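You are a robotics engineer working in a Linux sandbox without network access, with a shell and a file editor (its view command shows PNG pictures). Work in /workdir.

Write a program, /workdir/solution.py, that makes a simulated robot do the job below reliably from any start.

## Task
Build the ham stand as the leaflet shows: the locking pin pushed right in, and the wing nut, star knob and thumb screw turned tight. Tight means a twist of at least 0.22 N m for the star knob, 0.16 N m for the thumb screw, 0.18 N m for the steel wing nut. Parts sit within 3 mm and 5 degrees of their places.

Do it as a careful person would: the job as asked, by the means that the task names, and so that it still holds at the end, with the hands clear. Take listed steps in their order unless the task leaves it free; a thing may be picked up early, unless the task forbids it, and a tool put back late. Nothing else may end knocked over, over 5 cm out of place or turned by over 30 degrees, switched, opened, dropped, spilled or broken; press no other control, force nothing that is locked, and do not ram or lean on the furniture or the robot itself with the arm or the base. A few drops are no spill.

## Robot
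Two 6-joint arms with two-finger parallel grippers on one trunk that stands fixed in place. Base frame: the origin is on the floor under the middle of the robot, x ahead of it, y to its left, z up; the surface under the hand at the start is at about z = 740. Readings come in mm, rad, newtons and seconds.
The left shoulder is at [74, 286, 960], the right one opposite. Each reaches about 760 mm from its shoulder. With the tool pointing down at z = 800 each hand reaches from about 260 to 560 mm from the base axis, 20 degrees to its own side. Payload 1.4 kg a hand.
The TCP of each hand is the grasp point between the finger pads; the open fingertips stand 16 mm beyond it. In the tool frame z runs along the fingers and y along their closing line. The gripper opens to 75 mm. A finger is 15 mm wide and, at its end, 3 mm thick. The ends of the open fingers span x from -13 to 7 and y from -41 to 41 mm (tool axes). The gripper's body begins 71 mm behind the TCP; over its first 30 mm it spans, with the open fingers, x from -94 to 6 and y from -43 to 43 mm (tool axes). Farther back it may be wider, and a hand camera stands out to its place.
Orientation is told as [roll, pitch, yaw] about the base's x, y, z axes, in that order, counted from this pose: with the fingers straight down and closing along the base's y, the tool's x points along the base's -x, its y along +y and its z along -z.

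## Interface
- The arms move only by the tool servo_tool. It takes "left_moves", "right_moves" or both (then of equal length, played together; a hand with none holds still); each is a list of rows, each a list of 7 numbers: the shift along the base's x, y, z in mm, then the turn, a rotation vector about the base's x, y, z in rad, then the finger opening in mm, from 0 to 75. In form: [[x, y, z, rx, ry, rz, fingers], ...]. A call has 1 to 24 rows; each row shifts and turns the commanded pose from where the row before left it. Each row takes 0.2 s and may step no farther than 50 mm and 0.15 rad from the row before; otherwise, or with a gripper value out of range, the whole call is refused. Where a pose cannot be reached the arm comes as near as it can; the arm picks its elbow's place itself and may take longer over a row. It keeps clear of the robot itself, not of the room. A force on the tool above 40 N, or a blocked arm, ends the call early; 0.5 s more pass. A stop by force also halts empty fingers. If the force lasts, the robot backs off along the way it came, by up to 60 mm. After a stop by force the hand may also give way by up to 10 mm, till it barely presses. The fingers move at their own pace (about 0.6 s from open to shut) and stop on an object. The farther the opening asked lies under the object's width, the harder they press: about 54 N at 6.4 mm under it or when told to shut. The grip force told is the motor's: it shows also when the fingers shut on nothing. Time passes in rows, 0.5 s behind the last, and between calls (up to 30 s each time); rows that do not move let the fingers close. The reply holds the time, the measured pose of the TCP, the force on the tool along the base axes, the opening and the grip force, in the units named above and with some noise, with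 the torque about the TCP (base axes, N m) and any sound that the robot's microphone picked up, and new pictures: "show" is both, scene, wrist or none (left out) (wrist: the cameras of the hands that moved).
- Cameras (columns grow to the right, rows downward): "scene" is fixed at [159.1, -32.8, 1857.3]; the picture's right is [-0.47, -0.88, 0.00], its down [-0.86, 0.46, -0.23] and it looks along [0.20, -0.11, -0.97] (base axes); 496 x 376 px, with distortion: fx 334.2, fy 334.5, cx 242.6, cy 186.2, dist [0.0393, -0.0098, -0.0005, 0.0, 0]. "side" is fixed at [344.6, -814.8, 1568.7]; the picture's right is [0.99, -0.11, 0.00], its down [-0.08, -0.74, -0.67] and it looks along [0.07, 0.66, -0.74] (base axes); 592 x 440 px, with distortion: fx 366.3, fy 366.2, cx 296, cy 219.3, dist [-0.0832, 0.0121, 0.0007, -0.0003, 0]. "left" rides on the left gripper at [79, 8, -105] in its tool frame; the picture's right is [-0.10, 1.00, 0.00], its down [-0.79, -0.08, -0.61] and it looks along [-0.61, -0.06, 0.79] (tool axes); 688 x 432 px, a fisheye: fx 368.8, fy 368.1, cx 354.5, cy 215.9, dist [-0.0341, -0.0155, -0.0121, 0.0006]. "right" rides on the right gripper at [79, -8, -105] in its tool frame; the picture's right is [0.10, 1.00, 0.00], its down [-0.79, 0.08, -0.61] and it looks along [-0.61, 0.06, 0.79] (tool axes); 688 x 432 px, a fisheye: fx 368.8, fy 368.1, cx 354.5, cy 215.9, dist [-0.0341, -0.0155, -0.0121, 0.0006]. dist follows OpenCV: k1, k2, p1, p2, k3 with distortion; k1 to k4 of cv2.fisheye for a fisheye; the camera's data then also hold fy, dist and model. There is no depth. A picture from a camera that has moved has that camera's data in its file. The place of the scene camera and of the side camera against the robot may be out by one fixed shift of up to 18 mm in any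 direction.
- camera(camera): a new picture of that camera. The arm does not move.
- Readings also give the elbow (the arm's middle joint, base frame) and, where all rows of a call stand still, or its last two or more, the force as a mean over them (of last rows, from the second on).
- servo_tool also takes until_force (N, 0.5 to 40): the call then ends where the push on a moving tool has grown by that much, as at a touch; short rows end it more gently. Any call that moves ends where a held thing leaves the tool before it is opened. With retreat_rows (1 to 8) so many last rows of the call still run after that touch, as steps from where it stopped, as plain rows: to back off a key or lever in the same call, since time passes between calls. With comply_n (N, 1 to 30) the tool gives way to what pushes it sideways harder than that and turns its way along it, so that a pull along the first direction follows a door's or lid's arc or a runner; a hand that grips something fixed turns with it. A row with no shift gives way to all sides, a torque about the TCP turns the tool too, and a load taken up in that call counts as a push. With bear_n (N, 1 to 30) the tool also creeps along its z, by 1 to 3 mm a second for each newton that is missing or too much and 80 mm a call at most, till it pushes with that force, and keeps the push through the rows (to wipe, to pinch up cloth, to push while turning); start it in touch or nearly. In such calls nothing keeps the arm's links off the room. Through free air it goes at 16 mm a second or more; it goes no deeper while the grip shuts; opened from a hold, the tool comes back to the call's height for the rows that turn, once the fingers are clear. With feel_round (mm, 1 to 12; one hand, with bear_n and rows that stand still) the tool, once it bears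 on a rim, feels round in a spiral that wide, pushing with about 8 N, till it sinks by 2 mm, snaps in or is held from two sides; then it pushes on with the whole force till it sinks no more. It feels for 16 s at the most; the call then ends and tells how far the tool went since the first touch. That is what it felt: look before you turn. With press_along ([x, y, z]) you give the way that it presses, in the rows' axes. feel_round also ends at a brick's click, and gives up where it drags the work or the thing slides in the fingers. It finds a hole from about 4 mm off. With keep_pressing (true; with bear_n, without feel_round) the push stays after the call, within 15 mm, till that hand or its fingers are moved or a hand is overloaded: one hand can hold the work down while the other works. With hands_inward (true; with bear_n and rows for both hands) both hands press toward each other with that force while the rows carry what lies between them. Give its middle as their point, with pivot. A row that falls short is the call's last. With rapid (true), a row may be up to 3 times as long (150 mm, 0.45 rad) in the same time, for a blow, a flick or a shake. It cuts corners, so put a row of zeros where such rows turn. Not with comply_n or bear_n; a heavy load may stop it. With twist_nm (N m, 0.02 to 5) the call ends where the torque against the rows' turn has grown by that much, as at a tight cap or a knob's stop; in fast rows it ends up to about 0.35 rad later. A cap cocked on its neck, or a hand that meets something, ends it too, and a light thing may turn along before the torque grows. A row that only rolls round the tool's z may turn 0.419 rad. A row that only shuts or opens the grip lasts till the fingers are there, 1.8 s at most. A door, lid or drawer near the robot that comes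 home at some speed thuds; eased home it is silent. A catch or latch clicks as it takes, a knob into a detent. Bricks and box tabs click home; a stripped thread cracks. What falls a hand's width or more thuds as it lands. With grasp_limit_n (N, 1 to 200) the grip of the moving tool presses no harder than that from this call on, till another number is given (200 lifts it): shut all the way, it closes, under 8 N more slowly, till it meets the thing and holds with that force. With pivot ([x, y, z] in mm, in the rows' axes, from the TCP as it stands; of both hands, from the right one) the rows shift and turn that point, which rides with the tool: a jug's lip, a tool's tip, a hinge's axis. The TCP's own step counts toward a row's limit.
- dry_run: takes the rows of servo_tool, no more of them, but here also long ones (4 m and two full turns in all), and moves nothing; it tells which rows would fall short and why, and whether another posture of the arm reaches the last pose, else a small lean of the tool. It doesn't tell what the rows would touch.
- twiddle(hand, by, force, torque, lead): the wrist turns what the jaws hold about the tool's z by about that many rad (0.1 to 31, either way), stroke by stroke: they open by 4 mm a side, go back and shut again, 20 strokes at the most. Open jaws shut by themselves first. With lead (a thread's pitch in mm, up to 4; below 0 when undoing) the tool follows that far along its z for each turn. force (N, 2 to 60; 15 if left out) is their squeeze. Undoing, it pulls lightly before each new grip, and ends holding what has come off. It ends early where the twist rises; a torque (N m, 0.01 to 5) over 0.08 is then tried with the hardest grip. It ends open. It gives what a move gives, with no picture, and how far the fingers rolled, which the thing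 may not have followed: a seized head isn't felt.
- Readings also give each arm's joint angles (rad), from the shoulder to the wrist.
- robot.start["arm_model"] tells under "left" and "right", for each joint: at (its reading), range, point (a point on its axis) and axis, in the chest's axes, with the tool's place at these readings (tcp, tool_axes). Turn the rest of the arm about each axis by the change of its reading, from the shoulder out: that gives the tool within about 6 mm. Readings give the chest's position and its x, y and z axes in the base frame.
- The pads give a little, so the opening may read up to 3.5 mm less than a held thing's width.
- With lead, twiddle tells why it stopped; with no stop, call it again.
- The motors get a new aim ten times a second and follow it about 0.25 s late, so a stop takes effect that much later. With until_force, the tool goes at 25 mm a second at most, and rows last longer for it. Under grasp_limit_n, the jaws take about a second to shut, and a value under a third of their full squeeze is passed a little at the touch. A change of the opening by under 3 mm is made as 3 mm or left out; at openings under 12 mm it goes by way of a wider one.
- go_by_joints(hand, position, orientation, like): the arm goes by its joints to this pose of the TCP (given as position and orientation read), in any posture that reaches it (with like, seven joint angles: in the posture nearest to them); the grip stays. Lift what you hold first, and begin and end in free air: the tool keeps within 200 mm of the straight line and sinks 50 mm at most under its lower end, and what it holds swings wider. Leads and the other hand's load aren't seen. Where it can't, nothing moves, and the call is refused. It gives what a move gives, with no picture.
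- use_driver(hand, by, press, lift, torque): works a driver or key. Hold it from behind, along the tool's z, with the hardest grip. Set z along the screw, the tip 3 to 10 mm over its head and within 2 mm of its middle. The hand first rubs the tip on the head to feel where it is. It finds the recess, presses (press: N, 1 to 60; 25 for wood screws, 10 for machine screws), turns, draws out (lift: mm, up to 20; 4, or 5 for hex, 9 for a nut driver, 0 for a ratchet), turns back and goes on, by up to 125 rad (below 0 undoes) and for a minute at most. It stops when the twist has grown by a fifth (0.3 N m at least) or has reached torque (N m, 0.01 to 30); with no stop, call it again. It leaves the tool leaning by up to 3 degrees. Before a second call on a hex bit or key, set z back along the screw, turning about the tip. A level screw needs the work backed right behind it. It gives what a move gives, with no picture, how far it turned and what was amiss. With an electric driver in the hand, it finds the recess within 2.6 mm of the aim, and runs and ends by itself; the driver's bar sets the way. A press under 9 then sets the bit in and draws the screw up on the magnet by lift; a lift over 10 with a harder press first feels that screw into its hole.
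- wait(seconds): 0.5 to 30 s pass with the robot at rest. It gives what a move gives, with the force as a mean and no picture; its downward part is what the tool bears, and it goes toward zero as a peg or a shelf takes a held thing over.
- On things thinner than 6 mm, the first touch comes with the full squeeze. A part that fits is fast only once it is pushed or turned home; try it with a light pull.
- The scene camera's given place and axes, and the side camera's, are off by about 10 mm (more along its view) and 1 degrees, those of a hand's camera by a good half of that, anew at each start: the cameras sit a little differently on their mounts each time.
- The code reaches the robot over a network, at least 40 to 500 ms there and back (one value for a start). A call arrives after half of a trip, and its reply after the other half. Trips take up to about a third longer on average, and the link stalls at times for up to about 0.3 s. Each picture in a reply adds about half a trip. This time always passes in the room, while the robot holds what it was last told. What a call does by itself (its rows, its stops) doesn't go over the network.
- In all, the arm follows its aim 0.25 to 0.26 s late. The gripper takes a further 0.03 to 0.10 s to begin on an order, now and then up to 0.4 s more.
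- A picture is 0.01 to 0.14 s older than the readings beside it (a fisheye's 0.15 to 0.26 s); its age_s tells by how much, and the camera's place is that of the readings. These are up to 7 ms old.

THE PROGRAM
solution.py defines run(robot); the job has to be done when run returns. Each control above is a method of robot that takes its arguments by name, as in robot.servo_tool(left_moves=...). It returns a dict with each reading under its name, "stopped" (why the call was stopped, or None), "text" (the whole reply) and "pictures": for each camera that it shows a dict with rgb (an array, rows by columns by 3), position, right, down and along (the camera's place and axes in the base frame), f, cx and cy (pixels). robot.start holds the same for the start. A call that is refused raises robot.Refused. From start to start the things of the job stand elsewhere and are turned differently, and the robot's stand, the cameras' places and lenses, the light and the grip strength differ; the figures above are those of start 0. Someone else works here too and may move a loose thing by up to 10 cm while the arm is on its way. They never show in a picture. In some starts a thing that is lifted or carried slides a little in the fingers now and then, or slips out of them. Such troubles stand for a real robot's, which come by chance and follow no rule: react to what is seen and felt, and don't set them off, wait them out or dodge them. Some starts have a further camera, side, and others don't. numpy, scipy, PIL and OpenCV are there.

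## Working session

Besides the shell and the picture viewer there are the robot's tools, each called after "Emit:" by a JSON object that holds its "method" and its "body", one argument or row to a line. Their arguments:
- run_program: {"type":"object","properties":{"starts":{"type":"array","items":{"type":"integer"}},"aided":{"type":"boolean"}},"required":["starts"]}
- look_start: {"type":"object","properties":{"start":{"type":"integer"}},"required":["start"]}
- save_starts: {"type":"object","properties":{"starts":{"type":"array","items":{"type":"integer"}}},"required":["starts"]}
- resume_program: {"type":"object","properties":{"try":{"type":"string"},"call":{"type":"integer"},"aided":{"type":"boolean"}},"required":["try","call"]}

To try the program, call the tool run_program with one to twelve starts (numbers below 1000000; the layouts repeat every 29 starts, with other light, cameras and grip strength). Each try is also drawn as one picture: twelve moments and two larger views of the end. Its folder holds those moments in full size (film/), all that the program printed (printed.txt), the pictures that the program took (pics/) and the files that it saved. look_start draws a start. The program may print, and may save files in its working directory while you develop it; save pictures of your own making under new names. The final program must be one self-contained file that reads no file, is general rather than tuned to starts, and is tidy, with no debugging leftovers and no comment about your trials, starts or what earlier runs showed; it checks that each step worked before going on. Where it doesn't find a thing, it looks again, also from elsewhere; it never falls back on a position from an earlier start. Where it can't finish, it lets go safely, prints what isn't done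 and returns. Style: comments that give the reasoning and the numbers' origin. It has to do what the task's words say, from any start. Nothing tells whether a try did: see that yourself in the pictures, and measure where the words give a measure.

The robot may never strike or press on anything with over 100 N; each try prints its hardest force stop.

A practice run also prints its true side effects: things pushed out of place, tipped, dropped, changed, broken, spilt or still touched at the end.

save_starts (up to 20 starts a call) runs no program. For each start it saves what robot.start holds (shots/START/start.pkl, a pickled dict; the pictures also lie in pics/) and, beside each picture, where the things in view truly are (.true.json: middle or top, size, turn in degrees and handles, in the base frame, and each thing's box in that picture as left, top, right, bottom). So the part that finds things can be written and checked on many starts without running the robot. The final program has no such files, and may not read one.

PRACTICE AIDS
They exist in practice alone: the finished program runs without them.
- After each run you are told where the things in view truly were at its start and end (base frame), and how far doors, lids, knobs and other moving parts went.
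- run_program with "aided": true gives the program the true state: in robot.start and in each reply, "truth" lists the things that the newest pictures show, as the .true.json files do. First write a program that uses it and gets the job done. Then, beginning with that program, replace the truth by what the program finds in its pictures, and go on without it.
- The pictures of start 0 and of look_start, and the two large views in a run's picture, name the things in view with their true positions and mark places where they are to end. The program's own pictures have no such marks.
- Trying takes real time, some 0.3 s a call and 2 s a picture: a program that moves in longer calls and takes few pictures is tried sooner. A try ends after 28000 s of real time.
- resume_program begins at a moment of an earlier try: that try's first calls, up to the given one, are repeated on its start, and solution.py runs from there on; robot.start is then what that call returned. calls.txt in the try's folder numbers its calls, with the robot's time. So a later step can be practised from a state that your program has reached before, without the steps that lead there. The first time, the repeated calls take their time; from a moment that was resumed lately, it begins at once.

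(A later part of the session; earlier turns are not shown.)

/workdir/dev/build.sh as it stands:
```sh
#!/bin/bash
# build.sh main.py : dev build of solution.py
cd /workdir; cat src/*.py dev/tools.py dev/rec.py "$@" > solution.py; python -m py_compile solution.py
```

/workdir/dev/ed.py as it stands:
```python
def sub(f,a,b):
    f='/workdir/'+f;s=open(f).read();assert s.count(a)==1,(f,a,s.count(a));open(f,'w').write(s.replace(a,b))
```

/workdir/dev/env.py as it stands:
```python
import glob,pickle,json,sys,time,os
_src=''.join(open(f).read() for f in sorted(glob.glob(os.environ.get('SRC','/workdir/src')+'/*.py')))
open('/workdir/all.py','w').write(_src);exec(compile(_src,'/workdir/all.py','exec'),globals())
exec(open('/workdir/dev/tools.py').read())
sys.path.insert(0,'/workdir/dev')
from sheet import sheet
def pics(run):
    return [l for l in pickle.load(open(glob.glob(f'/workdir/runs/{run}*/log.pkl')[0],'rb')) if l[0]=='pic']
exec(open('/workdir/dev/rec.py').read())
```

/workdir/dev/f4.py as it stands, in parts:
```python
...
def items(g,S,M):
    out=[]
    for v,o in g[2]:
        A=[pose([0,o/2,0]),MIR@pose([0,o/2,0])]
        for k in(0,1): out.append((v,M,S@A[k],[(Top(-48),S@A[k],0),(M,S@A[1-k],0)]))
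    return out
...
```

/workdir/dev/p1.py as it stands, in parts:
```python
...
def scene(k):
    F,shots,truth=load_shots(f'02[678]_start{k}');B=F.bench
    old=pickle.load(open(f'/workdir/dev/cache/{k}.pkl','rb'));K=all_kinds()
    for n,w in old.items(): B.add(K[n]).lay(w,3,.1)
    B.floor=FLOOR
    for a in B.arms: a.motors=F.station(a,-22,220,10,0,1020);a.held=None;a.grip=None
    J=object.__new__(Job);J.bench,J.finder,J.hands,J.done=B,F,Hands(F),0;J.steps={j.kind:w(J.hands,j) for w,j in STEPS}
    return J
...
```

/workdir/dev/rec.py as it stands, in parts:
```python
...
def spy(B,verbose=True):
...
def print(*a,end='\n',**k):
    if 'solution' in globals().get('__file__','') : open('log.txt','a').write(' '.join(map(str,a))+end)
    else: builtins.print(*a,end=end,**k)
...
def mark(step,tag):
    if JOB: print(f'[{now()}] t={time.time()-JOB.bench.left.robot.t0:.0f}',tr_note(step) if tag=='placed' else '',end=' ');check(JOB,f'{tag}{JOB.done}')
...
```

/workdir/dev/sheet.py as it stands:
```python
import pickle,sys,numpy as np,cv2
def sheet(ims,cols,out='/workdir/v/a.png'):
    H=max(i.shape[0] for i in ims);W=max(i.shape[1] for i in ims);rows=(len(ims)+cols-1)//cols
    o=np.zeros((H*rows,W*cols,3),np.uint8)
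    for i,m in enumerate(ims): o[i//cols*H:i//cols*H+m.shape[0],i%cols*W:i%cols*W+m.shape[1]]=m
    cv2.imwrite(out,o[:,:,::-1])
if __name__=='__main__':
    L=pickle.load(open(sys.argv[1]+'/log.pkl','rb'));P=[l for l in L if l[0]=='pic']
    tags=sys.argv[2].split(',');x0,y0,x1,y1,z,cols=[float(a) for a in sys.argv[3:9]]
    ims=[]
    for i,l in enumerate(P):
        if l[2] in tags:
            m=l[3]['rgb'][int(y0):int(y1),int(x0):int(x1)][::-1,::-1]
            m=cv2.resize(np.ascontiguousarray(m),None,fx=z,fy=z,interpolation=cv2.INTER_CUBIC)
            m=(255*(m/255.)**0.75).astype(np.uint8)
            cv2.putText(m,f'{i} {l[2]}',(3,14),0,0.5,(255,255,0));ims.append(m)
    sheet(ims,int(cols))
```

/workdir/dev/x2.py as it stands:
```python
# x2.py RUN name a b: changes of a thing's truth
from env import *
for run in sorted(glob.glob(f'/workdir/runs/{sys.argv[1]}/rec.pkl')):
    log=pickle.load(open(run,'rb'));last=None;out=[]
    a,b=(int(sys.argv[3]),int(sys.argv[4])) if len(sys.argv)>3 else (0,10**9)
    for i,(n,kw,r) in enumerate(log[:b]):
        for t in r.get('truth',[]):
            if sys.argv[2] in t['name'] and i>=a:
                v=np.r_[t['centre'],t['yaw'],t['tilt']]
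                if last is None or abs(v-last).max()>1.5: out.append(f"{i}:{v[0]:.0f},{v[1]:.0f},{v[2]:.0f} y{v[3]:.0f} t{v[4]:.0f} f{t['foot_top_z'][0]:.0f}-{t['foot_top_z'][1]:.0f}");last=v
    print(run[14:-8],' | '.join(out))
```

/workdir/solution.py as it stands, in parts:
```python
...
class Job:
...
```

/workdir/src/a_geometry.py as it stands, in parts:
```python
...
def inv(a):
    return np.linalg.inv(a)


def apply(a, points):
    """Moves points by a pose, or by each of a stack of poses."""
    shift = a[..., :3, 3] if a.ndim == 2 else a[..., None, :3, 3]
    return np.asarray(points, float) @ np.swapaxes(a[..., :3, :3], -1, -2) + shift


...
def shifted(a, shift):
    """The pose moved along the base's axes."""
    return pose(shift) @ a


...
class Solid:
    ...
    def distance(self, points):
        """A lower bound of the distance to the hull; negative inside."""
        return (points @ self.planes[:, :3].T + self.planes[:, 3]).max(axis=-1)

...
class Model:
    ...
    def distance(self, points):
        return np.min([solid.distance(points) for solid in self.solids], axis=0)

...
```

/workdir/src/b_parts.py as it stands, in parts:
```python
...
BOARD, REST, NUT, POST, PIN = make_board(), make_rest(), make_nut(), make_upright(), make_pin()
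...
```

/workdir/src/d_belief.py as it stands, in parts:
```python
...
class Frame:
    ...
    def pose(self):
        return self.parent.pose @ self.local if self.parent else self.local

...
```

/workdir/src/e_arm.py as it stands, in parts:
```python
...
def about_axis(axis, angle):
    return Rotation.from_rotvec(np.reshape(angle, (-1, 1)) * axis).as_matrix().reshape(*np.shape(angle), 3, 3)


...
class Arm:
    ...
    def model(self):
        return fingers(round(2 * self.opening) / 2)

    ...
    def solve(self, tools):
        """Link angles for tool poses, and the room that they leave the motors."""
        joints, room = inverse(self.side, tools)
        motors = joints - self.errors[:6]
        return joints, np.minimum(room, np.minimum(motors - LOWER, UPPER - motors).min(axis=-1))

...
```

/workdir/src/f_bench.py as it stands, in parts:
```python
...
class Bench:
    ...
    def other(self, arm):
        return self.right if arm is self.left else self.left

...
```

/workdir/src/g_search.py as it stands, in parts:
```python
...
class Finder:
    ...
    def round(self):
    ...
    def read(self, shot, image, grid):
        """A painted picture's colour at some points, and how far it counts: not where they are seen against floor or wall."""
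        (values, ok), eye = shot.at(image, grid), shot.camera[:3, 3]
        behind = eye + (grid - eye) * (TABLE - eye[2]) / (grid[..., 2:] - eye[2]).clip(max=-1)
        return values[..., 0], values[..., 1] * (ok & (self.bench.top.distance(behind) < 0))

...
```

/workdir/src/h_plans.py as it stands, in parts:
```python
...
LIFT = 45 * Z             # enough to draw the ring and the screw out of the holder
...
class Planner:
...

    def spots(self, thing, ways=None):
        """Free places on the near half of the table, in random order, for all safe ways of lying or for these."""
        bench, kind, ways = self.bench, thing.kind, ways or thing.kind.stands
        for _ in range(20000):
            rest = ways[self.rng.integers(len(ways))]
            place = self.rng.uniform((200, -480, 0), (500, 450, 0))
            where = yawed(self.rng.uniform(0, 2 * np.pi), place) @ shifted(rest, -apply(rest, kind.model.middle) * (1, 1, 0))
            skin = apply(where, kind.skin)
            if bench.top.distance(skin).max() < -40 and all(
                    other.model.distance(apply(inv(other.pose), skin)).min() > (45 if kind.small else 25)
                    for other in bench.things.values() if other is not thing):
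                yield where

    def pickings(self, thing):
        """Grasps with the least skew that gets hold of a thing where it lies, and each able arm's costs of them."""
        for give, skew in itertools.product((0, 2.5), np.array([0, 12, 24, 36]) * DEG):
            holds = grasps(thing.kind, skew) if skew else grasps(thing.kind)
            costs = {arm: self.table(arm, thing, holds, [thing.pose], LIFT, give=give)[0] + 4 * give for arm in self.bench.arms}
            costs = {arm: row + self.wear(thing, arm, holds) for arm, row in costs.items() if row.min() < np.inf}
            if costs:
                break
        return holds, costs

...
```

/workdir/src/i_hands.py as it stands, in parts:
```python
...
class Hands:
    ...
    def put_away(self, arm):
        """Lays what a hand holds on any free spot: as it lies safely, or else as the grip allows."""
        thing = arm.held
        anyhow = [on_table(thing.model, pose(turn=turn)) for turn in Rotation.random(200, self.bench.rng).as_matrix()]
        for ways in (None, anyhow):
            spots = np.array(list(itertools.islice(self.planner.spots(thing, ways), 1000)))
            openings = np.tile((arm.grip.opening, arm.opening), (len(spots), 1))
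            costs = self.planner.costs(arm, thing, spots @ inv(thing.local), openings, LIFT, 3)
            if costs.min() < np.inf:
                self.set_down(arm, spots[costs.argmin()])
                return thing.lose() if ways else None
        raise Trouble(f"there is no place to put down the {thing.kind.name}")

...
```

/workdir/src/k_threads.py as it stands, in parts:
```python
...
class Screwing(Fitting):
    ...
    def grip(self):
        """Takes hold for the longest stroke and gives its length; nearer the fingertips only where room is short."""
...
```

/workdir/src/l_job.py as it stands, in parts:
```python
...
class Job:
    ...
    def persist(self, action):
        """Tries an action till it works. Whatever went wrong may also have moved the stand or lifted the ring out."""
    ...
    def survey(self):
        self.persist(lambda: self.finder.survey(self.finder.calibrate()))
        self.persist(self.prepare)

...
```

```bash
cd /workdir && python dev/x2.py 065_start4 thumb 1600 1680 | cut -c1-1200; python dev/x2.py 065_start17 thumb 0 2000 | cut -c1-1500
```

```text
065_start4 1600:642,63,748 y29 t90 f740-756 | 1604:645,63,748 y53 t88 f733-762 | 1605:643,64,789 y53 t88 f775-803 | 1606:641,65,788 y53 t88 f774-802 | 1607:331,-91,784 y10 t79 f767-801 | 1609:333,-95,748 y9 t84 f734-762 | 1612:337,-102,747 y10 t84 f733-761 | 1614:337,-104,749 y13 t93 f738-759 | 1615:336,-103,748 y13 t90 f739-757 | 1629:332,-104,793 y13 t90 f784-802 | 1631:307,-118,817 y13 t90 f808-826 | 1632:389,-146,994 y54 t46 f960-1027 | 1633:509,-134,1056 y88 t5 f1023-1090 | 1637:511,-139,1056 y88 t2 f1023-1089 | 1638:511,-137,1055 y88 t1 f1022-1088 | 1640:513,-136,1055 y88 t1 f1022-1088 | 1641:512,-135,1047 y88 t2 f1014-1080 | 1644:511,-135,1036 y89 t2 f1003-1069 | 1645:511,-136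,1023 y88 t2 f989-1056 | 1646:511,-135,1021 y89 t2 f988-1054 | 1663:513,-138,1021 y-11 t1 f988-1054 | 1664:511,-138,1021 y-14 t1 f988-1053 | 1666:511,-136,1020 y-13 t1 f988-1053 | 1678:512,-133,1020 y-108 t3 f987-1053 | 1679:512,-135,1020 y-132 t2 f987-1053
065_start17 0:313,167,748 y66 t90 f740-756 | 1687:312,167,790 y66 t90 f782-799 | 1689:325,-11,1051 y-4 t28 f1016-1087 | 1690:325,-12,1053 y-4 t28 f1017-1089 | 1705:432,-21,1118 y-61 t2 f1085-1151 | 1706:505,-83,1060 y-92 t3 f1027-1093 | 1711:507,-89,1053 y-94 t2 f1020-1087 | 1712:508,-86,1056 y-93 t2 f1023-1089 | 1713:509,-85,1051 y-94 t2 f1018-1084 | 1714:508,-85,1054 y-93 t2 f1021-1087 | 1715:508,-84,1051 y-93 t4 f1018-1084 | 1718:504,-85,1061 y-93 t2 f1028-1094 | 1721:506,-87,1053 y-93 t4 f1019-1086 | 1722:508,-86,1058 y-93 t4 f1025-1091 | 1723:505,-88,1051 y-93 t4 f1017-1084 | 1724:507,-87,1058 y-93 t4 f1024-1091 | 1725:506,-87,1054 y-94 t4 f1020-1087 | 1726:506,-88,1045 y-93 t4 f1012-1078 | 1729:506,-88,1037 y-93 t6 f1004-1071 | 1730:508,-87,1035 y-93 t6 f1002-1068 | 1737:507,-87,1037 y-92 t4 f1004-1070 | 1738:507,-88,1027 y-92 t4 f994-1060 | 1741:505,-88,1029 y-92 t5 f995-1062 | 1742:506,-88,1026 y-92 t6 f993-1059 | 1745:505,-87,1030 y-92 t4 f997-1063 | 1746:503,-88,1021 y-91 t2 f988-1054 | 1751:507,-88,1021 y-91 t1 f988-1054 | 1762:508,-88,1021 y-94 t1 f988-1054 | 1763:506,-86,1020 y171 t2 f987-1053 | 1764:506,-87,1020 y140 t2 f987-1053 | 1773:507,-89,1020 y140 t1 f988-1053 | 1774:505,-90,1020 y55 t1 f988-1053 | 1776:506,-88,1020 y55 t1 f987-1053 | 1788:507,-89,1020 y-32 t1 f987-1052 | 1804:506,-92,1020 y-122 t1 f987-1053 | 1806:506,-88,1019 y-122 t1 f986-1052 | 1816:507,-89,1019 y147 t1 f987-1052 | 1826:508,-90,1019 y57 t0 f986-1052 | 1827:506,-91,1019 y56 t1 f986-105
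```

```bash
cd /workdir && export OMP_NUM_THREADS=1 && timeout 570 python dev/fake.py short 10 2 5 19 | cut -c1-900
```

```text
== 10 65s calls 459 strokes 13
  spiked rest 4.1 left w 40 spot; spiked rest 0.7 left w 3 direct; wing nut 4.4 right w 36 spot; wing nut 0.4 right w 36 direct; upright 4.4 left w 30 spot; upright 0.2 right w 30 direct; swing options [((1.8), 0)]; locking pin 4.6 right w 7.6 spot; locking pin 0.8 right w 21.6 direct; wooden arm 4.1 right w 40 spot; wooden arm 1.0 right w 40 direct; star knob 0.3 right w 37.6 direct; hoof ring 4.3 left w 22 handover; thumb screw 5.8 left w 65 skew 0.21 spot; thumb screw 2.8 right w 34 direct; DONE
== 2 81s calls 395 strokes 10
  spiked rest 1.0 left w 40 direct; wing nut 6.7 left w 36 spot; wing nut 4.0 left w 36 spot; wing nut 0.3 left w 36 direct; upright 0.5 left w 30 direct; swing options [((10.2), 0), ((8.1), 8), ((inf), -8), ((4.7), 14), ((inf), -14)]; locking pin 0.9 right w 21.6 direct; wooden arm 1.7 right w 40 direct; star knob 0.3 right w 37.6 direct; hoof ring 0.3 left w 22 direct; thumb screw 4.7 left w 7.3 spot; thumb screw 1.7 left w 34 direct; DONE
== 5 63s calls 383 strokes 11
  spiked rest 0.7 left w 40 direct; wing nut 6.8 left w 36 spot; wing nut 6.0 left w 36 direct; upright 0.1 right w 30 direct; swing options [((1.8), 0)]; locking pin 4.1 right w 7.6 handover; wooden arm 1.0 right w 40 direct; star knob 0.4 right w 37.6 direct; hoof ring 0.4 left w 22 direct; thumb screw 6.4 left w 65 spot; thumb screw 4.3 left w 7.3 handover; DONE
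== 19 125s calls 391 strokes 11
  TROUBLE put_away < bring_near < prepare < persist; A step has failed: there is no place to put down the locking pin.; spiked rest 0.6 left w 40 direct; wing nut 4.5 left w 36 spot; wing nut 0.3 left w 36 direct; upright 1.3 left w 30 direct; swing options [((inf), 0), ((11.6), 8), ((inf), -8), ((inf), -14)]; locking pin 5.0 right w 7.6 spot; locking pin 2.2 left w 7.6 direct;   push 34.2 12.0 [0. 0. 0.];   push 12.0 -11.5 [0. 0. 0.]; wooden arm 0.8 right w 40 direct; star knob 0.6 right w 37.6 direct; hoof ring 0.4 right w 22 direct; thumb screw 0.7 right w 34 direct; DONE
```

```bash
cd /workdir && export OMP_NUM_THREADS=1 && head -12 /tmp/fake19.txt | cut -c1-200; cat > dev/y4.py <<'EOF'
from env import *
from p1 import scene
J=scene(19);B=J.bench;P=J.hands.planner;t=B.things[PIN]
holds,costs=P.pickings(t);print(t.middle,{a.name:(c.min(),np.isfinite(c).sum()) for a,c in costs.items()})
arm=min(costs,key=lambda a:costs[a].min());g=holds[costs[arm].argmin()];print(arm.name,g.width,g.depth,g.skew,(t.pose@g.tool).round(2))
spots=np.array(list(itertools.islice(P.spots(t),1000)));print(len(spots))
c=P.costs(arm,t,spots@g.tool,np.tile((g.opening,g.width),(len(spots),1)),LIFT,3);print(np.isfinite(c).sum(),np.sort(c)[:10])
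print((arm.solve(spots@g.tool)[1]>.04).sum())
EOF
python dev/y4.py
```

```text
prepare spiked rest 1.0
prepare wing nut 1.2
prepare upright 0.3
prepare locking pin 5.6
TROUBLE put_away < bring_near < prepare < persist
A step has failed: there is no place to put down the locking pin.
back off [-5.82664241]
prepare spiked rest 1.0
prepare wing nut 1.2
prepare upright 0.3
prepare wooden arm 0.7
prepare star knob 0.5
[ 181.676 -345.144  750.6  ] {'right': (np.float64(1.1931766292221035), np.int64(10))}
right 7.6 12 0.0 [[  -0.22   -0.86   -0.46  188.04]
 [  -0.95    0.3    -0.11 -341.22]
 [   0.24    0.41   -0.88  761.19]
 [   0.      0.      0.      1.  ]]
1000
1 [2.297   inf   inf   inf   inf   inf   inf   inf   inf   inf]
19
```

```bash
cd /workdir && export OMP_NUM_THREADS=1 && python - <<'EOF'
import sys; sys.path.insert(0,'/workdir/dev')
from ed import sub
s=open('src/h_plans.py').read()
a=s.index('    def spots(');b=s.index('    def pickings(')
s=s[:a]+'''    def spots(self, thing, ways=None):
        """Free places on the near half of the table, in random order, for all safe ways of lying or for these.

        For a thing in a hand they are in reach of its grip. A small thing needs room for the hand that comes for it.
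        """
        bench, kind, count = self.bench, thing.kind, 40000
        ways = np.array([shifted(way, -apply(way, kind.model.middle) * (1, 1, 0)) for way in ways or kind.stands])
        poses = np.tile(np.eye(4), (count, 1, 1))
        poses[:, :3, :3] = about_axis(Z, self.rng.uniform(0, 2 * np.pi, count))
        poses[:, :2, 3] = self.rng.uniform((200, -480), (500, 450), (count, 2))
        poses = poses @ ways[self.rng.integers(len(ways), size=count)]
        if thing.parent in bench.arms:
            poses = poses[thing.parent.solve(poses @ inv(thing.local))[1] > 0.04]
        others = [(other.model, inv(other.pose)) for other in bench.things.values() if other is not thing]
        for where, room in zip(poses, np.linspace(50 if kind.small else 25, 25, len(poses))):
            skin = apply(where, kind.skin)
            if bench.top.distance(skin).max() < -40 and all(model.distance(apply(back, skin)).min() > room for model, back in others):
                yield where

'''+s[b:]
open('src/h_plans.py','w').write(s)
sub('src/i_hands.py','''itertools.islice(self.planner.spots(thing, ways), 1000)))''','''itertools.islice(self.planner.spots(thing, ways), 500))).reshape(-1, 4, 4)''')
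sub('src/i_hands.py','''            if costs.min() < np.inf:
                self.set_down''','''            if (costs < np.inf).any():
                self.set_down''')
EOF
cat > dev/nut.py <<'EOF'

class TimeUp(BaseException): pass
@guarded
def run(robot):
    global JOB
    Job.TRIES=4
    JOB=job=Job(robot);spy(job.bench,False)
    try:
        job.survey()
        for step in list(job.steps.values())[:2]:
            mark(step,'begin');job.persist(step.attempt);job.done+=1
        mark(step,'begin');builtins.print('DONE');print('DONE')
    except Trouble as t: print('GIVING UP',t);builtins.print('GIVING UP',t)
EOF
timeout 400 python dev/fake.py short 19 7 | cut -c1-900; dev/build.sh dev/nut.py
```

```text
== 19 104s calls 387 strokes 11
  spiked rest 0.6 left w 40 direct; wing nut 4.6 left w 36 spot; wing nut 0.3 left w 36 direct; upright 1.3 left w 30 direct; swing options [((inf), 0), ((11.6), 8), ((inf), -8), ((inf), -14)]; locking pin 5.1 right w 21.6 handover;   push 33.9 11.7 [0. 0. 0.];   push 11.7 -11.8 [0. 0. 0.]; wooden arm 0.8 right w 40 direct; star knob 0.6 right w 37.6 direct; hoof ring 0.4 right w 22 direct; thumb screw 0.7 right w 34 direct; DONE
== 7 84s calls 390 strokes 11
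  spiked rest 1.9 right w 3 direct; wing nut 7.3 right w 36 spot; wing nut 4.0 right w 36 spot; wing nut 0.3 right w 36 direct; upright 0.3 left w 30 direct; swing options [((9.7), 0), ((11.3), 8), ((inf), -8), ((11.5), 14), ((inf), -14), ((11.8), 20)]; locking pin 4.8 left w 7.6 spot; locking pin 1.6 left w 7.6 direct;   push 35.6 9.0 [0. 0. 0.];   push 9.0 -17.8 [0. 0. 0.]; wooden arm 3.1 right w 40 direct; star knob 0.9 right w 37.6 direct; hoof ring 0.2 left w 22 direct; thumb screw 1.9 left w 34 direct; DONE
```

Emit:
{"method": "run_program", "body": {
  "starts": [30,31,34,36,37,43,48,39,46,38,41,42],
  "aided": true
}}

```text
start 30: the program ran to its end; ended at 1351 s after 600 calls; force stops 0; side effects: none; picture: runs/067_start30/film.png
truly, at the start (base frame, mm): stand board middle [565.0, -37.0, 772.0], turned -84.0 degrees; spiked rest middle [446.0, 319.0, 765.0], turned 180.0 degrees; upright middle [607.0, 456.0, 832.0], turned 177.0 degrees; locking pin middle [401.0, -278.0, 751.0], turned 104.0 degrees; wooden arm middle [532.0, -366.0, 750.0], turned 179.0 degrees; hoof ring middle [631.0, 286.0, 818.0], turned -109.0 degrees; steel wing nut middle [373.0, -13.0, 747.0], turned -46.0 degrees; star knob middle [489.0, -432.0, 751.0], turned -95.0 degrees; thumb screw middle [403.0, 143.0, 748.0], turned -71.0 degrees; pine holder middle [633.0, 290.0, 762.0], turned -109.0 degrees
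truly, at the end (base frame, mm): stand board middle [565.0, -36.0, 772.0], turned -84.0 degrees; spiked rest middle [553.0, 78.0, 789.0], turned -84.0 degrees; upright middle [607.0, 456.0, 832.0], turned 177.0 degrees; locking pin middle [401.0, -278.0, 751.0], turned 104.0 degrees; wooden arm middle [532.0, -366.0, 750.0], turned 179.0 degrees; hoof ring middle [631.0, 286.0, 818.0], turned -109.0 degrees; steel wing nut middle [558.0, 31.0, 778.0], turned 68.0 degrees; star knob middle [489.0, -432.0, 751.0], turned -95.0 degrees; thumb screw middle [403.0, 143.0, 748.0], turned -71.0 degrees; pine holder middle [633.0, 290.0, 762.0], turned -109.0 degrees; leaflet middle [864.0, -97.0, 873.0], turned -81.0 degrees
DONE

start 31: the program ran to its end; ended at 678 s after 201 calls; force stops 0; side effects: none; picture: runs/067_start31/film.png
truly, at the start (base frame, mm): stand board middle [384.0, -56.0, 772.0], turned -94.0 degrees; spiked rest middle [311.0, 329.0, 765.0], turned 131.0 degrees; upright middle [549.0, 389.0, 832.0], turned 27.0 degrees; locking pin middle [302.0, -347.0, 751.0], turned -161.0 degrees; wooden arm middle [442.0, -303.0, 750.0], turned 1.0 degrees; hoof ring middle [456.0, 262.0, 818.0], turned -91.0 degrees; steel wing nut middle [238.0, -30.0, 747.0], turned -108.0 degrees; star knob middle [498.0, -411.0, 751.0], turned 135.0 degrees; thumb screw middle [552.0, 264.0, 748.0], turned -160.0 degrees; pine holder middle [456.0, 267.0, 762.0], turned -91.0 degrees
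truly, at the end (base frame, mm): stand board middle [384.0, -56.0, 772.0], turned -94.0 degrees; spiked rest middle [394.0, 59.0, 789.0], turned -95.0 degrees; upright middle [549.0, 389.0, 832.0], turned 27.0 degrees; locking pin middle [302.0, -347.0, 751.0], turned -161.0 degrees; wooden arm middle [442.0, -303.0, 750.0], turned 1.0 degrees; hoof ring middle [456.0, 262.0, 818.0], turned -91.0 degrees; steel wing nut middle [338.0, -461.0, 747.0], turned 114.0 degrees; star knob middle [498.0, -411.0, 751.0], turned 135.0 degrees; thumb screw middle [552.0, 264.0, 748.0], turned -160.0 degrees; pine holder middle [456.0, 267.0, 762.0], turned -91.0 degrees
GIVING UP 4 attempts in a row have failed

start 34: the program ran to its end; ended at 1284 s after 546 calls; force stops 0; side effects: none; picture: runs/067_start34/film.png
truly, at the start (base frame, mm): stand board middle [485.0, -23.0, 772.0], turned -89.0 degrees; spiked rest middle [386.0, 291.0, 765.0], turned -92.0 degrees; upright middle [320.0, 187.0, 832.0], turned 106.0 degrees; locking pin middle [363.0, -138.0, 751.0], turned 174.0 degrees; wooden arm middle [510.0, -329.0, 750.0], turned 177.0 degrees; hoof ring middle [533.0, 355.0, 818.0], turned -85.0 degrees; steel wing nut middle [334.0, -4.0, 747.0], turned -168.0 degrees; star knob middle [385.0, -298.0, 751.0], turned 74.0 degrees; thumb screw middle [629.0, 114.0, 748.0], turned 134.0 degrees; pine holder middle [533.0, 360.0, 762.0], turned -85.0 degrees
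truly, at the end (base frame, mm): stand board middle [484.0, -23.0, 772.0], turned -89.0 degrees; spiked rest middle [482.0, 92.0, 789.0], turned -90.0 degrees; upright middle [320.0, 187.0, 832.0], turned 106.0 degrees; locking pin middle [363.0, -138.0, 751.0], turned 174.0 degrees; wooden arm middle [510.0, -329.0, 750.0], turned 177.0 degrees; hoof ring middle [533.0, 355.0, 818.0], turned -85.0 degrees; steel wing nut middle [483.0, 45.0, 778.0], turned 65.0 degrees; star knob middle [385.0, -298.0, 751.0], turned 74.0 degrees; thumb screw middle [629.0, 114.0, 748.0], turned 134.0 degrees; leaflet middle [792.0, -22.0, 873.0], turned -90.0 degrees; pine holder middle [533.0, 360.0, 762.0], turned -85.0 degrees
DONE

start 36: the program ran to its end; ended at 1597 s after 631 calls; force stops 0; side effects: none; picture: runs/067_start36/film.png
truly, at the start (base frame, mm): stand board middle [478.0, -80.0, 772.0], turned 97.0 degrees; spiked rest middle [335.0, 394.0, 765.0], turned 117.0 degrees; upright middle [607.0, 240.0, 832.0], turned -83.0 degrees; locking pin middle [301.0, -239.0, 751.0], turned 152.0 degrees; wooden arm middle [364.0, -520.0, 750.0], turned -161.0 degrees; hoof ring middle [535.0, 260.0, 818.0], turned -90.0 degrees; steel wing nut middle [318.0, -50.0, 747.0], turned -105.0 degrees; star knob middle [484.0, -344.0, 751.0], turned -120.0 degrees; thumb screw middle [401.0, 215.0, 748.0], turned -169.0 degrees; pine holder middle [535.0, 265.0, 762.0], turned -90.0 degrees
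truly, at the end (base frame, mm): stand board middle [479.0, -80.0, 772.0], turned 97.0 degrees; spiked rest middle [493.0, -193.0, 789.0], turned 97.0 degrees; upright middle [607.0, 240.0, 832.0], turned -83.0 degrees; locking pin middle [301.0, -239.0, 751.0], turned 152.0 degrees; wooden arm middle [364.0, -520.0, 750.0], turned -161.0 degrees; hoof ring middle [535.0, 260.0, 818.0], turned -90.0 degrees; steel wing nut middle [487.0, -147.0, 778.0], turned -113.0 degrees; star knob middle [484.0, -344.0, 751.0], turned -120.0 degrees; thumb screw middle [401.0, 215.0, 748.0], turned -169.0 degrees; leaflet middle [785.0, 14.0, 873.0], turned -75.0 degrees; pine holder middle [535.0, 265.0, 762.0], turned -90.0 degrees
DONE

start 37: the program ran to its end; ended at 819 s after 244 calls; force stops 0; side effects: none; picture: runs/067_start37/film.png
truly, at the start (base frame, mm): stand board middle [367.0, -169.0, 772.0], turned -91.0 degrees; spiked rest middle [293.0, 285.0, 765.0], turned 73.0 degrees; upright middle [620.0, 256.0, 832.0], turned -26.0 degrees; locking pin middle [231.0, -319.0, 751.0], turned -24.0 degrees; wooden arm middle [560.0, -487.0, 750.0], turned 170.0 degrees; hoof ring middle [461.0, 240.0, 818.0], turned -83.0 degrees; steel wing nut middle [310.0, 79.0, 747.0], turned -19.0 degrees; star knob middle [296.0, -451.0, 751.0], turned 2.0 degrees; thumb screw middle [567.0, 116.0, 748.0], turned -101.0 degrees; leaflet middle [607.0, -201.0, 873.0], turned -90.0 degrees; pine holder middle [460.0, 245.0, 762.0], turned -83.0 degrees
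truly, at the end (base frame, mm): stand board middle [367.0, -169.0, 772.0], turned -91.0 degrees; spiked rest middle [368.0, -53.0, 789.0], turned -91.0 degrees; upright middle [620.0, 256.0, 832.0], turned -26.0 degrees; locking pin middle [231.0, -319.0, 751.0], turned -24.0 degrees; wooden arm middle [560.0, -487.0, 750.0], turned 170.0 degrees; hoof ring middle [461.0, 240.0, 818.0], turned -83.0 degrees; steel wing nut middle [326.0, 116.0, 747.0], turned 141.0 degrees; star knob middle [296.0, -451.0, 751.0], turned 2.0 degrees; thumb screw middle [567.0, 116.0, 748.0], turned -101.0 degrees; pine holder middle [460.0, 245.0, 762.0], turned -83.0 degrees; leaflet middle [607.0, -201.0, 873.0], turned -90.0 degrees
GIVING UP 4 attempts in a row have failed

start 43: the program ran to its end; ended at 1651 s after 445 calls; force stops 1, the hardest at 40 N; side effects: none; picture: runs/067_start43/film.png
truly, at the start (base frame, mm): stand board middle [520.0, -104.0, 772.0], turned -91.0 degrees; spiked rest middle [457.0, 343.0, 765.0], turned -161.0 degrees; upright middle [338.0, 257.0, 832.0], turned 153.0 degrees; locking pin middle [368.0, -237.0, 751.0], turned -91.0 degrees; wooden arm middle [508.0, -425.0, 750.0], turned -164.0 degrees; hoof ring middle [663.0, 278.0, 818.0], turned -56.0 degrees; steel wing nut middle [359.0, 63.0, 747.0], turned -102.0 degrees; star knob middle [380.0, -427.0, 751.0], turned 45.0 degrees; thumb screw middle [352.0, 133.0, 748.0], turned 170.0 degrees
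truly, at the end (base frame, mm): stand board middle [520.0, -104.0, 772.0], turned -91.0 degrees; spiked rest middle [522.0, 10.0, 789.0], turned -90.0 degrees; upright middle [338.0, 257.0, 832.0], turned 153.0 degrees; locking pin middle [368.0, -237.0, 751.0], turned -91.0 degrees; wooden arm middle [508.0, -425.0, 750.0], turned -164.0 degrees; hoof ring middle [663.0, 278.0, 818.0], turned -56.0 degrees; steel wing nut middle [462.0, 334.0, 751.0], turned 31.0 degrees; star knob middle [380.0, -427.0, 751.0], turned 45.0 degrees; thumb screw middle [318.0, 42.0, 748.0], turned 168.0 degrees; pine holder middle [660.0, 282.0, 762.0], turned -56.0 degrees
GIVING UP 4 attempts in a row have failed

start 48: the program ran to its end; ended at 1250 s after 440 calls; force stops 0; side effects: none; picture: runs/067_start48/film.png
truly, at the start (base frame, mm): stand board middle [337.0, -146.0, 772.0], turned -94.0 degrees; spiked rest middle [267.0, 179.0, 765.0], turned -13.0 degrees; upright middle [561.0, 379.0, 832.0], turned 75.0 degrees; locking pin middle [182.0, -344.0, 751.0], turned -19.0 degrees; wooden arm middle [443.0, -493.0, 750.0], turned -51.0 degrees; hoof ring middle [457.0, 204.0, 818.0], turned -62.0 degrees; steel wing nut middle [192.0, -62.0, 747.0], turned 74.0 degrees; star knob middle [288.0, -406.0, 751.0], turned -29.0 degrees; thumb screw middle [517.0, 185.0, 779.0], turned -63.0 degrees; leaflet middle [576.0, -154.0, 873.0], turned -86.0 degrees; pine holder middle [454.0, 209.0, 762.0], turned -62.0 degrees
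truly, at the end (base frame, mm): stand board middle [337.0, -147.0, 772.0], turned -94.0 degrees; spiked rest middle [346.0, -32.0, 789.0], turned -94.0 degrees; upright middle [561.0, 379.0, 832.0], turned 75.0 degrees; locking pin middle [297.0, 269.0, 751.0], turned -123.0 degrees; wooden arm middle [443.0, -493.0, 750.0], turned -51.0 degrees; hoof ring middle [457.0, 204.0, 818.0], turned -62.0 degrees; steel wing nut middle [342.0, -79.0, 778.0], turned 51.0 degrees; star knob middle [288.0, -406.0, 751.0], turned -29.0 degrees; thumb screw middle [517.0, 185.0, 779.0], turned -63.0 degrees; leaflet middle [576.0, -154.0, 873.0], turned -86.0 degrees; pine holder middle [454.0, 209.0, 762.0], turned -62.0 degrees
DONE

start 39: the program ran to its end; ended at 1359 s after 527 calls; force stops 0; side effects: none; picture: runs/067_start39/film.png
truly, at the start (base frame, mm): stand board middle [538.0, -127.0, 772.0], turned -92.0 degrees; spiked rest middle [384.0, 304.0, 765.0], turned 82.0 degrees; upright middle [758.0, 255.0, 832.0], turned -143.0 degrees; locking pin middle [354.0, -376.0, 751.0], turned 123.0 degrees; wooden arm middle [379.0, -525.0, 750.0], turned -166.0 degrees; hoof ring middle [523.0, 255.0, 818.0], turned -92.0 degrees; steel wing nut middle [397.0, 15.0, 747.0], turned 37.0 degrees; star knob middle [590.0, -405.0, 751.0], turned 105.0 degrees; thumb screw middle [647.0, 149.0, 748.0], turned 27.0 degrees; pine holder middle [523.0, 260.0, 762.0], turned -92.0 degrees
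truly, at the end (base frame, mm): stand board middle [539.0, -127.0, 772.0], turned -93.0 degrees; spiked rest middle [545.0, -13.0, 789.0], turned -92.0 degrees; upright middle [758.0, 255.0, 832.0], turned -143.0 degrees; locking pin middle [354.0, -376.0, 751.0], turned 123.0 degrees; wooden arm middle [379.0, -525.0, 750.0], turned -166.0 degrees; hoof ring middle [523.0, 255.0, 818.0], turned -92.0 degrees; steel wing nut middle [542.0, -59.0, 778.0], turned -124.0 degrees; star knob middle [590.0, -405.0, 751.0], turned 105.0 degrees; thumb screw middle [647.0, 149.0, 748.0], turned 27.0 degrees; leaflet middle [801.0, -156.0, 873.0], turned -88.0 degrees; pine holder middle [523.0, 260.0, 762.0], turned -92.0 degrees
DONE

start 46: the program ran to its end; ended at 1477 s after 588 calls; force stops 0; side effects: none; picture: runs/067_start46/film.png
truly, at the start (base frame, mm): stand board middle [508.0, -23.0, 772.0], turned -92.0 degrees; spiked rest middle [325.0, 320.0, 765.0], turned 85.0 degrees; upright middle [599.0, 254.0, 832.0], turned -77.0 degrees; locking pin middle [296.0, -251.0, 751.0], turned 154.0 degrees; wooden arm middle [604.0, -312.0, 750.0], turned 79.0 degrees; hoof ring middle [509.0, 328.0, 818.0], turned -88.0 degrees; steel wing nut middle [357.0, 91.0, 747.0], turned 173.0 degrees; star knob middle [464.0, -340.0, 751.0], turned 90.0 degrees; thumb screw middle [313.0, 167.0, 748.0], turned 66.0 degrees; pine holder middle [509.0, 333.0, 762.0], turned -88.0 degrees
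truly, at the end (base frame, mm): stand board middle [508.0, -23.0, 772.0], turned -92.0 degrees; spiked rest middle [512.0, 93.0, 789.0], turned -92.0 degrees; upright middle [599.0, 254.0, 832.0], turned -77.0 degrees; locking pin middle [296.0, -251.0, 751.0], turned 154.0 degrees; wooden arm middle [604.0, -312.0, 750.0], turned 79.0 degrees; hoof ring middle [509.0, 328.0, 818.0], turned -88.0 degrees; steel wing nut middle [510.0, 45.0, 778.0], turned 50.0 degrees; star knob middle [464.0, -340.0, 751.0], turned 90.0 degrees; thumb screw middle [313.0, 167.0, 748.0], turned 66.0 degrees; leaflet middle [759.0, -37.0, 873.0], turned -89.0 degrees; pine holder middle [509.0, 333.0, 762.0], turned -88.0 degrees
DONE

start 38: the program ran to its end; ended at 1386 s after 559 calls; force stops 0; side effects: none; picture: runs/067_start38/film.png
truly, at the start (base frame, mm): stand board middle [377.0, 24.0, 772.0], turned -88.0 degrees; spiked rest middle [317.0, 464.0, 765.0], turned 58.0 degrees; upright middle [584.0, 227.0, 832.0], turned 160.0 degrees; locking pin middle [298.0, -244.0, 751.0], turned -135.0 degrees; wooden arm middle [505.0, -262.0, 750.0], turned 105.0 degrees; hoof ring middle [496.0, 404.0, 818.0], turned -87.0 degrees; steel wing nut middle [207.0, 103.0, 747.0], turned 49.0 degrees; star knob middle [369.0, -324.0, 751.0], turned 25.0 degrees; thumb screw middle [527.0, 310.0, 779.0], turned 159.0 degrees; pine holder middle [496.0, 409.0, 762.0], turned -87.0 degrees; leaflet middle [739.0, -10.0, 873.0], turned -96.0 degrees
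truly, at the end (base frame, mm): stand board middle [377.0, 25.0, 772.0], turned -89.0 degrees; spiked rest middle [375.0, 140.0, 789.0], turned -89.0 degrees; upright middle [584.0, 227.0, 832.0], turned 160.0 degrees; locking pin middle [298.0, -244.0, 751.0], turned -135.0 degrees; wooden arm middle [505.0, -262.0, 750.0], turned 105.0 degrees; hoof ring middle [496.0, 404.0, 818.0], turned -87.0 degrees; steel wing nut middle [376.0, 93.0, 778.0], turned 62.0 degrees; star knob middle [369.0, -324.0, 751.0], turned 25.0 degrees; thumb screw middle [527.0, 310.0, 779.0], turned 159.0 degrees; pine holder middle [496.0, 409.0, 762.0], turned -87.0 degrees; leaflet middle [739.0, -10.0, 873.0], turned -96.0 degrees
DONE

start 41: the program ran to its end; ended at 698 s after 216 calls; force stops 1, the hardest at 41 N; side effects: none; picture: runs/067_start41/film.png
truly, at the start (base frame, mm): stand board middle [475.0, -35.0, 772.0], turned -85.0 degrees; spiked rest middle [298.0, 359.0, 765.0], turned 106.0 degrees; upright middle [237.0, 84.0, 832.0], turned 84.0 degrees; locking pin middle [290.0, -179.0, 751.0], turned 155.0 degrees; wooden arm middle [515.0, -466.0, 750.0], turned 74.0 degrees; hoof ring middle [482.0, 357.0, 818.0], turned -82.0 degrees; steel wing nut middle [243.0, -23.0, 747.0], turned 46.0 degrees; star knob middle [372.0, -282.0, 751.0], turned -68.0 degrees; thumb screw middle [555.0, 221.0, 748.0], turned 127.0 degrees; pine holder middle [481.0, 362.0, 762.0], turned -82.0 degrees
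truly, at the end (base frame, mm): stand board middle [475.0, -35.0, 772.0], turned -85.0 degrees; spiked rest middle [466.0, 80.0, 789.0], turned -84.0 degrees; upright middle [237.0, 84.0, 832.0], turned 84.0 degrees; locking pin middle [290.0, -179.0, 751.0], turned 155.0 degrees; wooden arm middle [515.0, -466.0, 750.0], turned 74.0 degrees; hoof ring middle [482.0, 357.0, 818.0], turned -82.0 degrees; steel wing nut middle [279.0, 15.0, 747.0], turned 38.0 degrees; star knob middle [372.0, -282.0, 751.0], turned -68.0 degrees; thumb screw middle [555.0, 221.0, 748.0], turned 127.0 degrees; pine holder middle [481.0, 362.0, 762.0], turned -82.0 degrees; leaflet middle [742.0, -11.0, 873.0], turned -92.0 degrees
GIVING UP 4 attempts in a row have failed

start 42: the program ran to its end; ended at 1202 s after 484 calls; force stops 0; side effects: none; picture: runs/067_start42/film.png
truly, at the start (base frame, mm): stand board middle [483.0, -39.0, 772.0], turned -101.0 degrees; spiked rest middle [366.0, 333.0, 765.0], turned 14.0 degrees; upright middle [740.0, 240.0, 832.0], turned -100.0 degrees; locking pin middle [304.0, -95.0, 751.0], turned 5.0 degrees; wooden arm middle [466.0, -438.0, 750.0], turned -175.0 degrees; hoof ring middle [541.0, 321.0, 818.0], turned -93.0 degrees; steel wing nut middle [312.0, -11.0, 747.0], turned -110.0 degrees; star knob middle [422.0, -320.0, 751.0], turned -101.0 degrees; thumb screw middle [532.0, 200.0, 748.0], turned 82.0 degrees; pine holder middle [541.0, 326.0, 762.0], turned -93.0 degrees; leaflet middle [737.0, -73.0, 873.0], turned -91.0 degrees
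truly, at the end (base frame, mm): stand board middle [483.0, -40.0, 772.0], turned -101.0 degrees; spiked rest middle [505.0, 73.0, 789.0], turned -101.0 degrees; upright middle [740.0, 240.0, 832.0], turned -100.0 degrees; locking pin middle [304.0, -95.0, 751.0], turned 5.0 degrees; wooden arm middle [466.0, -438.0, 750.0], turned -175.0 degrees; hoof ring middle [541.0, 321.0, 818.0], turned -93.0 degrees; steel wing nut middle [496.0, 27.0, 778.0], turned 49.0 degrees; star knob middle [422.0, -320.0, 751.0], turned -101.0 degrees; thumb screw middle [532.0, 200.0, 748.0], turned 82.0 degrees; leaflet middle [737.0, -73.0, 873.0], turned -91.0 degrees; pine holder middle [541.0, 326.0, 762.0], turned -93.0 degrees
DONE
```

```bash
cd /workdir && cat > dev/l.sh <<'EOF'
#!/bin/bash
# l.sh batch from to starts... : condensed logs
b=$1; f=$2; t=$3; shift 3
for k in "$@"; do echo "=== $k"; sed -n "/ck $f/,/ck $t/p" /workdir/runs/${b}_start$k/log.txt | grep -vE '^ +(aimed|touch|felt)|^prepare|^stroke|^ +-?[0-9]|^== ck trouble|^A step|^helper|^calls|STOP stopped in row [0-9]+ \((left|right) hand\): the torque' | sed 's/np.float64//g; s/ < fit < attempt < persist//; s/ < attempt < persist//; s/wing nut in board//; s/ skew 0.0//; s/ wing nut//; s/foot \[//; s/\.0, / /; s/== ck //' | cut -c1-${W:-130}; done
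EOF
chmod +x dev/l.sh; dev/l.sh 067 begin1 XX 31 37 41 43
```

```text
=== 31
[133] t=634  begin1 call 133
confirm 2 2 [37.8]
leg 7.3 right w 36 spot
confirm 2 2 [24.]
[162] TROUBLE no hand can take the choose < fetch < bring
confirm board 2 2 [324.1 -10.4]
confirm 2 2 [26.7]
[174] TROUBLE no hand can take the choose < fetch < bring
confirm board 2 2 [249.4   2.4]
confirm 2 2 [25.1]
[187] TROUBLE no hand can take the choose < fetch < bring
confirm board 2 2 [235.8 -33. ]
confirm 2 2 [26.7]
[201] TROUBLE no hand can take the choose < fetch < bring
GIVING UP 4 attempts in a row have failed
=== 37
[138] t=672  begin1 call 138
confirm 2 2 [16.]
leg 15.4 left w 36 spot
  [159] STOP stopped in row 19 (left hand): the held thing left the tool; the commanded pose is now the measured one
[161] TROUBLE the has slipped out of the hand feel < send < follow < travel < go < set_down < fetch < bring
confirm board 2 2 [374.1  23.9]
confirm 2 2 [-6.4]
leg 15.8 left w 36 spot
confirm 2 2 [24.7]
[218] TROUBLE no hand can take the choose < fetch < bring
confirm board 2 2 [331.2 -44.4]
confirm 2 2 [21.6]
[232] TROUBLE no hand can take the choose < fetch < bring
confirm board 2 2 [326.8 -21.5]
confirm 2 2 [18.2]
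[244] TROUBLE no hand can take the choose < fetch < bring
GIVING UP 4 attempts in a row have failed
=== 41
[152] t=693  begin1 call 152
confirm 2 2 [30.7]
leg 4.8 right w 35.4 spot
  [171] STOP stopped in row 5 (right hand): the force on the tool passed its limit at 41 N (the readings are from after the stop);
[174] TROUBLE the grip on the is 0.0 mm wide close_on < take < fetch < bring
recover right [ 0.023  0.055 -0.004 -0.031 -0.001 -0.002]
confirm board 2 2 [305.  -25.6]
confirm 2 2 [17.1]
[188] TROUBLE no hand can take the choose < fetch < bring
confirm board 2 2 [286.7 -10. ]
confirm 2 2 [21.9]
[202] TROUBLE no hand can take the choose < fetch < bring
confirm board 2 2 [311.3   0.6]
confirm 2 2 [19.3]
[216] TROUBLE no hand can take the choose < fetch < bring
GIVING UP 4 attempts in a row have failed
=== 43
[127] t=617  begin1 call 127
confirm 2 2 [27.1]
leg 4.4 left w 36 spot
  [146] STOP stopped in row 1 (left hand): the force on the tool passed its limit at 40 N (the readings are from after the stop); 
[148] TROUBLE the grip on the is 0.0 mm wide close_on < take < fetch < bring
back off [-1.668]
recover left [-0.001  0.031  0.005 -0.074  0.004  0.003]
confirm board 2 2 [317.   20.6]
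recover right [ 0.006 -0.021  0.026 -0.015  0.011  0.018]
confirm 2 2 [18.2]
[165] TROUBLE no hand can take the choose < fetch < bring
confirm board 2 2 [339.8   4.6]
confirm 2 2 [16.6]
leg 4.9 left w 35.4 spot
confirm 1 2 [-17.1]
confirm 0 2 [-22.1]
[314] TROUBLE the is not found locate < fetch < bring
confirm board 2 2 [311.  -17.6]
confirm 1 2 [-12.3]
confirm 1 2 [-15.9]
recover left [-0.001 -0.027  0.    -0.003 -0.002  0.004]
confirm 1 2 [-24.8]
confirm 1 2 [-12.9]
confirm 1 2 [-13.7]
[445] TROUBLE the is not found locate < bring
GIVING UP 4 attempts in a row have failed
```

```bash
cd /workdir && dev/l.sh 067 begin1 XX 30 34 36 48 39 46 38 42 | grep -vE '^confirm (board )?2 2|^inspect 2 2|^DONE|begin1|hover1' | cut -c1-110; for k in 37 41 43 31; do python dev/x2.py 067_start$k "wing" | cut -c1-700; done
```

```text
=== 30
leg 4.4 left w 36 spot
leg 0.6 left w 36 direct
enter 0 2.6 1.0  [-68.3   1.1  49. ] yaw -178 tilt 3 778 800.0]
enter 0 8.6 0.5  [-68.4   0.1  44. ] yaw -178 tilt 0 773 794.0]
sink 0 [6.5 0.3] lowest 6.0  [-68.4   0.1  44. ] yaw -178 tilt 0 773 794.0]
[221] t=831  [-68.4   0.1  44. ] yaw -178 tilt 0 773 794.0] placed1 call 221
recover right [-0.002 -0.025  0.025 -0.021  0.006  0.01 ]
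[600] t=1322  begin2 call 600
=== 34
leg 6.5 right w 36 spot
[169] TROUBLE no hand can take the choose < fetch < bring
leg 7.4 right w 35.4 direct
enter 0 8.0 1.4  [-67.   -0.8  45. ] yaw -178 tilt 1 774 796.0]
sink 0 [5.8 1. ] lowest 6.0  [-68.    0.2  44. ] yaw -180 tilt 0 773 794.0]
[219] t=936  [-68.    0.2  44. ] yaw -180 tilt 0 773 794.0] placed1 call 219
[546] t=1393  begin2 call 546
=== 36
leg 6.9 left w 36 spot
leg 5.2 left w 35.4 spot
recover right [-0.005  0.011 -0.025  0.014 -0.007 -0.007]
leg 0.3 right w 36 direct
enter 0 0.3 3.7  [-64.7  -2.1  52. ] yaw 179 tilt 2 781 803.0]
enter 1 4.5 0.9  [-67.7  -1.8  48. ] yaw -179 tilt 3 776 799.0]
sink 0 [7.3 0.4] lowest 6.0  [-67.5   0.2  45. ] yaw -179 tilt 4 773 796.0]
[325] t=1283  [-67.5   0.2  44. ] yaw -179 tilt 0 773 794.0] placed1 call 325
[631] t=1696  begin2 call 631
=== 48
leg 5.1 left w 36 spot
leg 0.4 left w 36 direct
enter 0 6.4 1.0  [-67.2   0.3  45. ] yaw -179 tilt 4 773 796.0]
sink 0 [7.  1.4] lowest 6.0  [-67.2   0.3  45. ] yaw -180 tilt 4 773 796.0]
[244] t=1194  [-68.2   0.2  44. ] yaw -180 tilt 0 773 794.0] placed1 call 244
recover right [ 0.01  -0.016  0.026 -0.023  0.009  0.013]
recover right [ 0.001  0.007 -0.004 -0.072 -0.001  0.004]
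[440] t=1506  begin2 call 440
=== 39
leg 6.6 right w 36 spot
  [151] STOP stopped in row 8 (right hand): the held thing left the tool; the commanded pose is now the measur
[153] TROUBLE the has slipped out of the hand feel < send < follow < take < fetch < bring
leg 0.5 right w 36 direct
enter 0 4.4 0.7  [-68.1   1.6  48. ] yaw -1 tilt 4 776 799.0]
sink 0 [7.9 0.5] lowest 6.0  [-68.1   0.6  45. ] yaw -1 tilt 5 774 796.0]
[212] t=963  [-68.   -0.4  44. ] yaw -1 tilt 0 773 794.0] placed1 call 212
back off [4.958]
  [354] SHORT [" 1: the arm can't take that pose from this posture; short by 4.0 mm and 0.0 rad)"]
recover right [-0.001 -0.02   0.032 -0.017 -0.004 -0.002]
[527] t=1412  begin2 call 527
=== 46
leg 4.1 left w 36 spot
leg 0.4 left w 36 direct
enter 0 1.2 4.6  [-66.2   4.7  52. ] yaw -179 tilt 5 780 803.0]
enter 1 0.0 2.8  [-67.1   2.7  51. ] yaw -179 tilt 3 780 803.0]
enter 2 7.3 0.4  [-68.   -0.4  45. ] yaw -179 tilt 5 773 797.0]
sink 0 [8.2 1.3] lowest 6.0  [-68.   -0.4  45. ] yaw -179 tilt 4 773 796.0]
[239] t=904  [-68.   -0.4  44. ] yaw -179 tilt 0 773 794.0] placed1 call 239
recover right [-0.001 -0.025  0.022 -0.023 -0.     0.001]
back off [2.098]
recover left [-0.003  0.04   0.006 -0.053 -0.006  0.005]
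back off [-0.161]
[588] t=1412  begin2 call 588
=== 38
leg 4.5 right w 36 spot
leg 0.4 right w 36 direct
enter 0 7.4 1.9  [-68.    0.4  45. ] yaw -180 tilt 4 773 796.0]
sink 0 [7.5 1.9] lowest 6.0  [-68.    0.4  45. ] yaw -179 tilt 4 773 796.0]
[230] t=985  [-68.    0.4  44. ] yaw -179 tilt 0 773 794.0] placed1 call 230
[559] t=1487  begin2 call 559
=== 42
leg 6.4 left w 36 spot
leg 4.7 left w 35.4 spot
leg 0.4 left w 36 direct
enter 0 0.3 3.5  [-68.7  -3.2  52. ] yaw -178 tilt 4 781 804.0]
enter 1 8.1 1.7  [-68.2  -0.   44. ] yaw -178 tilt 0 773 794.0]
sink 0 [6.7 2. ] lowest 6.0  [-68.2  -0.   44. ] yaw -179 tilt 0 773 794.0]
[257] t=959  [-68.2  -0.   44. ] yaw -179 tilt 0 773 794.0] placed1 call 257
recover left [ 0.001  0.01  -0.035  0.016  0.002  0.001]
recover left [ 0.004  0.026 -0.019  0.01   0.001  0.002]
[484] t=1316  begin2 call 484
067_start37 0:310,79,747 y-19 t90 f740-754 | 156:309,80,790 y-20 t90 f783-798 | 158:300,69,805 y-122 t119 f793-817 | 159:287,147,753 y-88 t37 f733-773 | 160:268,142,746 y-52 t116 f735-757 | 194:268,142,747 y-52 t114 f735-758 | 195:265,143,790 y-52 t113 f778-802 | 197:275,180,783 y-150 t108 f769-796 | 198:328,125,792 y126 t89 f783-802 | 199:325,113,790 y136 t88 f781-799 | 201:322,117,755 y136 t85 f747-764 | 211:326,116,747 y141 t90 f735-759
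067_start41 0:243,-23,747 y46 t90 f740-754 | 153:279,14,747 y38 t90 f735-759
067_start43 0:359,63,747 y-102 t90 f740-754 | 146:382,58,747 y-52 t90 f735-759 | 196:377,59,778 y-52 t89 f765-791 | 198:483,273,827 y15 t30 f813-842 | 199:464,329,797 y31 t18 f785-810 | 201:459,330,760 y30 t18 f747-773 | 203:463,331,752 y31 t18 f740-765 | 205:462,334,751 y31 t0 f740-761
067_start31 0:238,-30,747 y-108 t90 f740-754 | 146:236,-32,793 y-108 t90 f785-800 | 148:431,-279,846 y168 t93 f835-856 | 149:337,-456,794 y115 t90 f787-801 | 151:336,-456,758 y115 t90 f750-765 | 152:338,-462,757 y114 t91 f750-764 | 153:337,-460,757 y115 t89 f749-764 | 154:337,-459,747 y115 t89 f740-755 | 156:338,-461,747 y114 t90 f735-759
```

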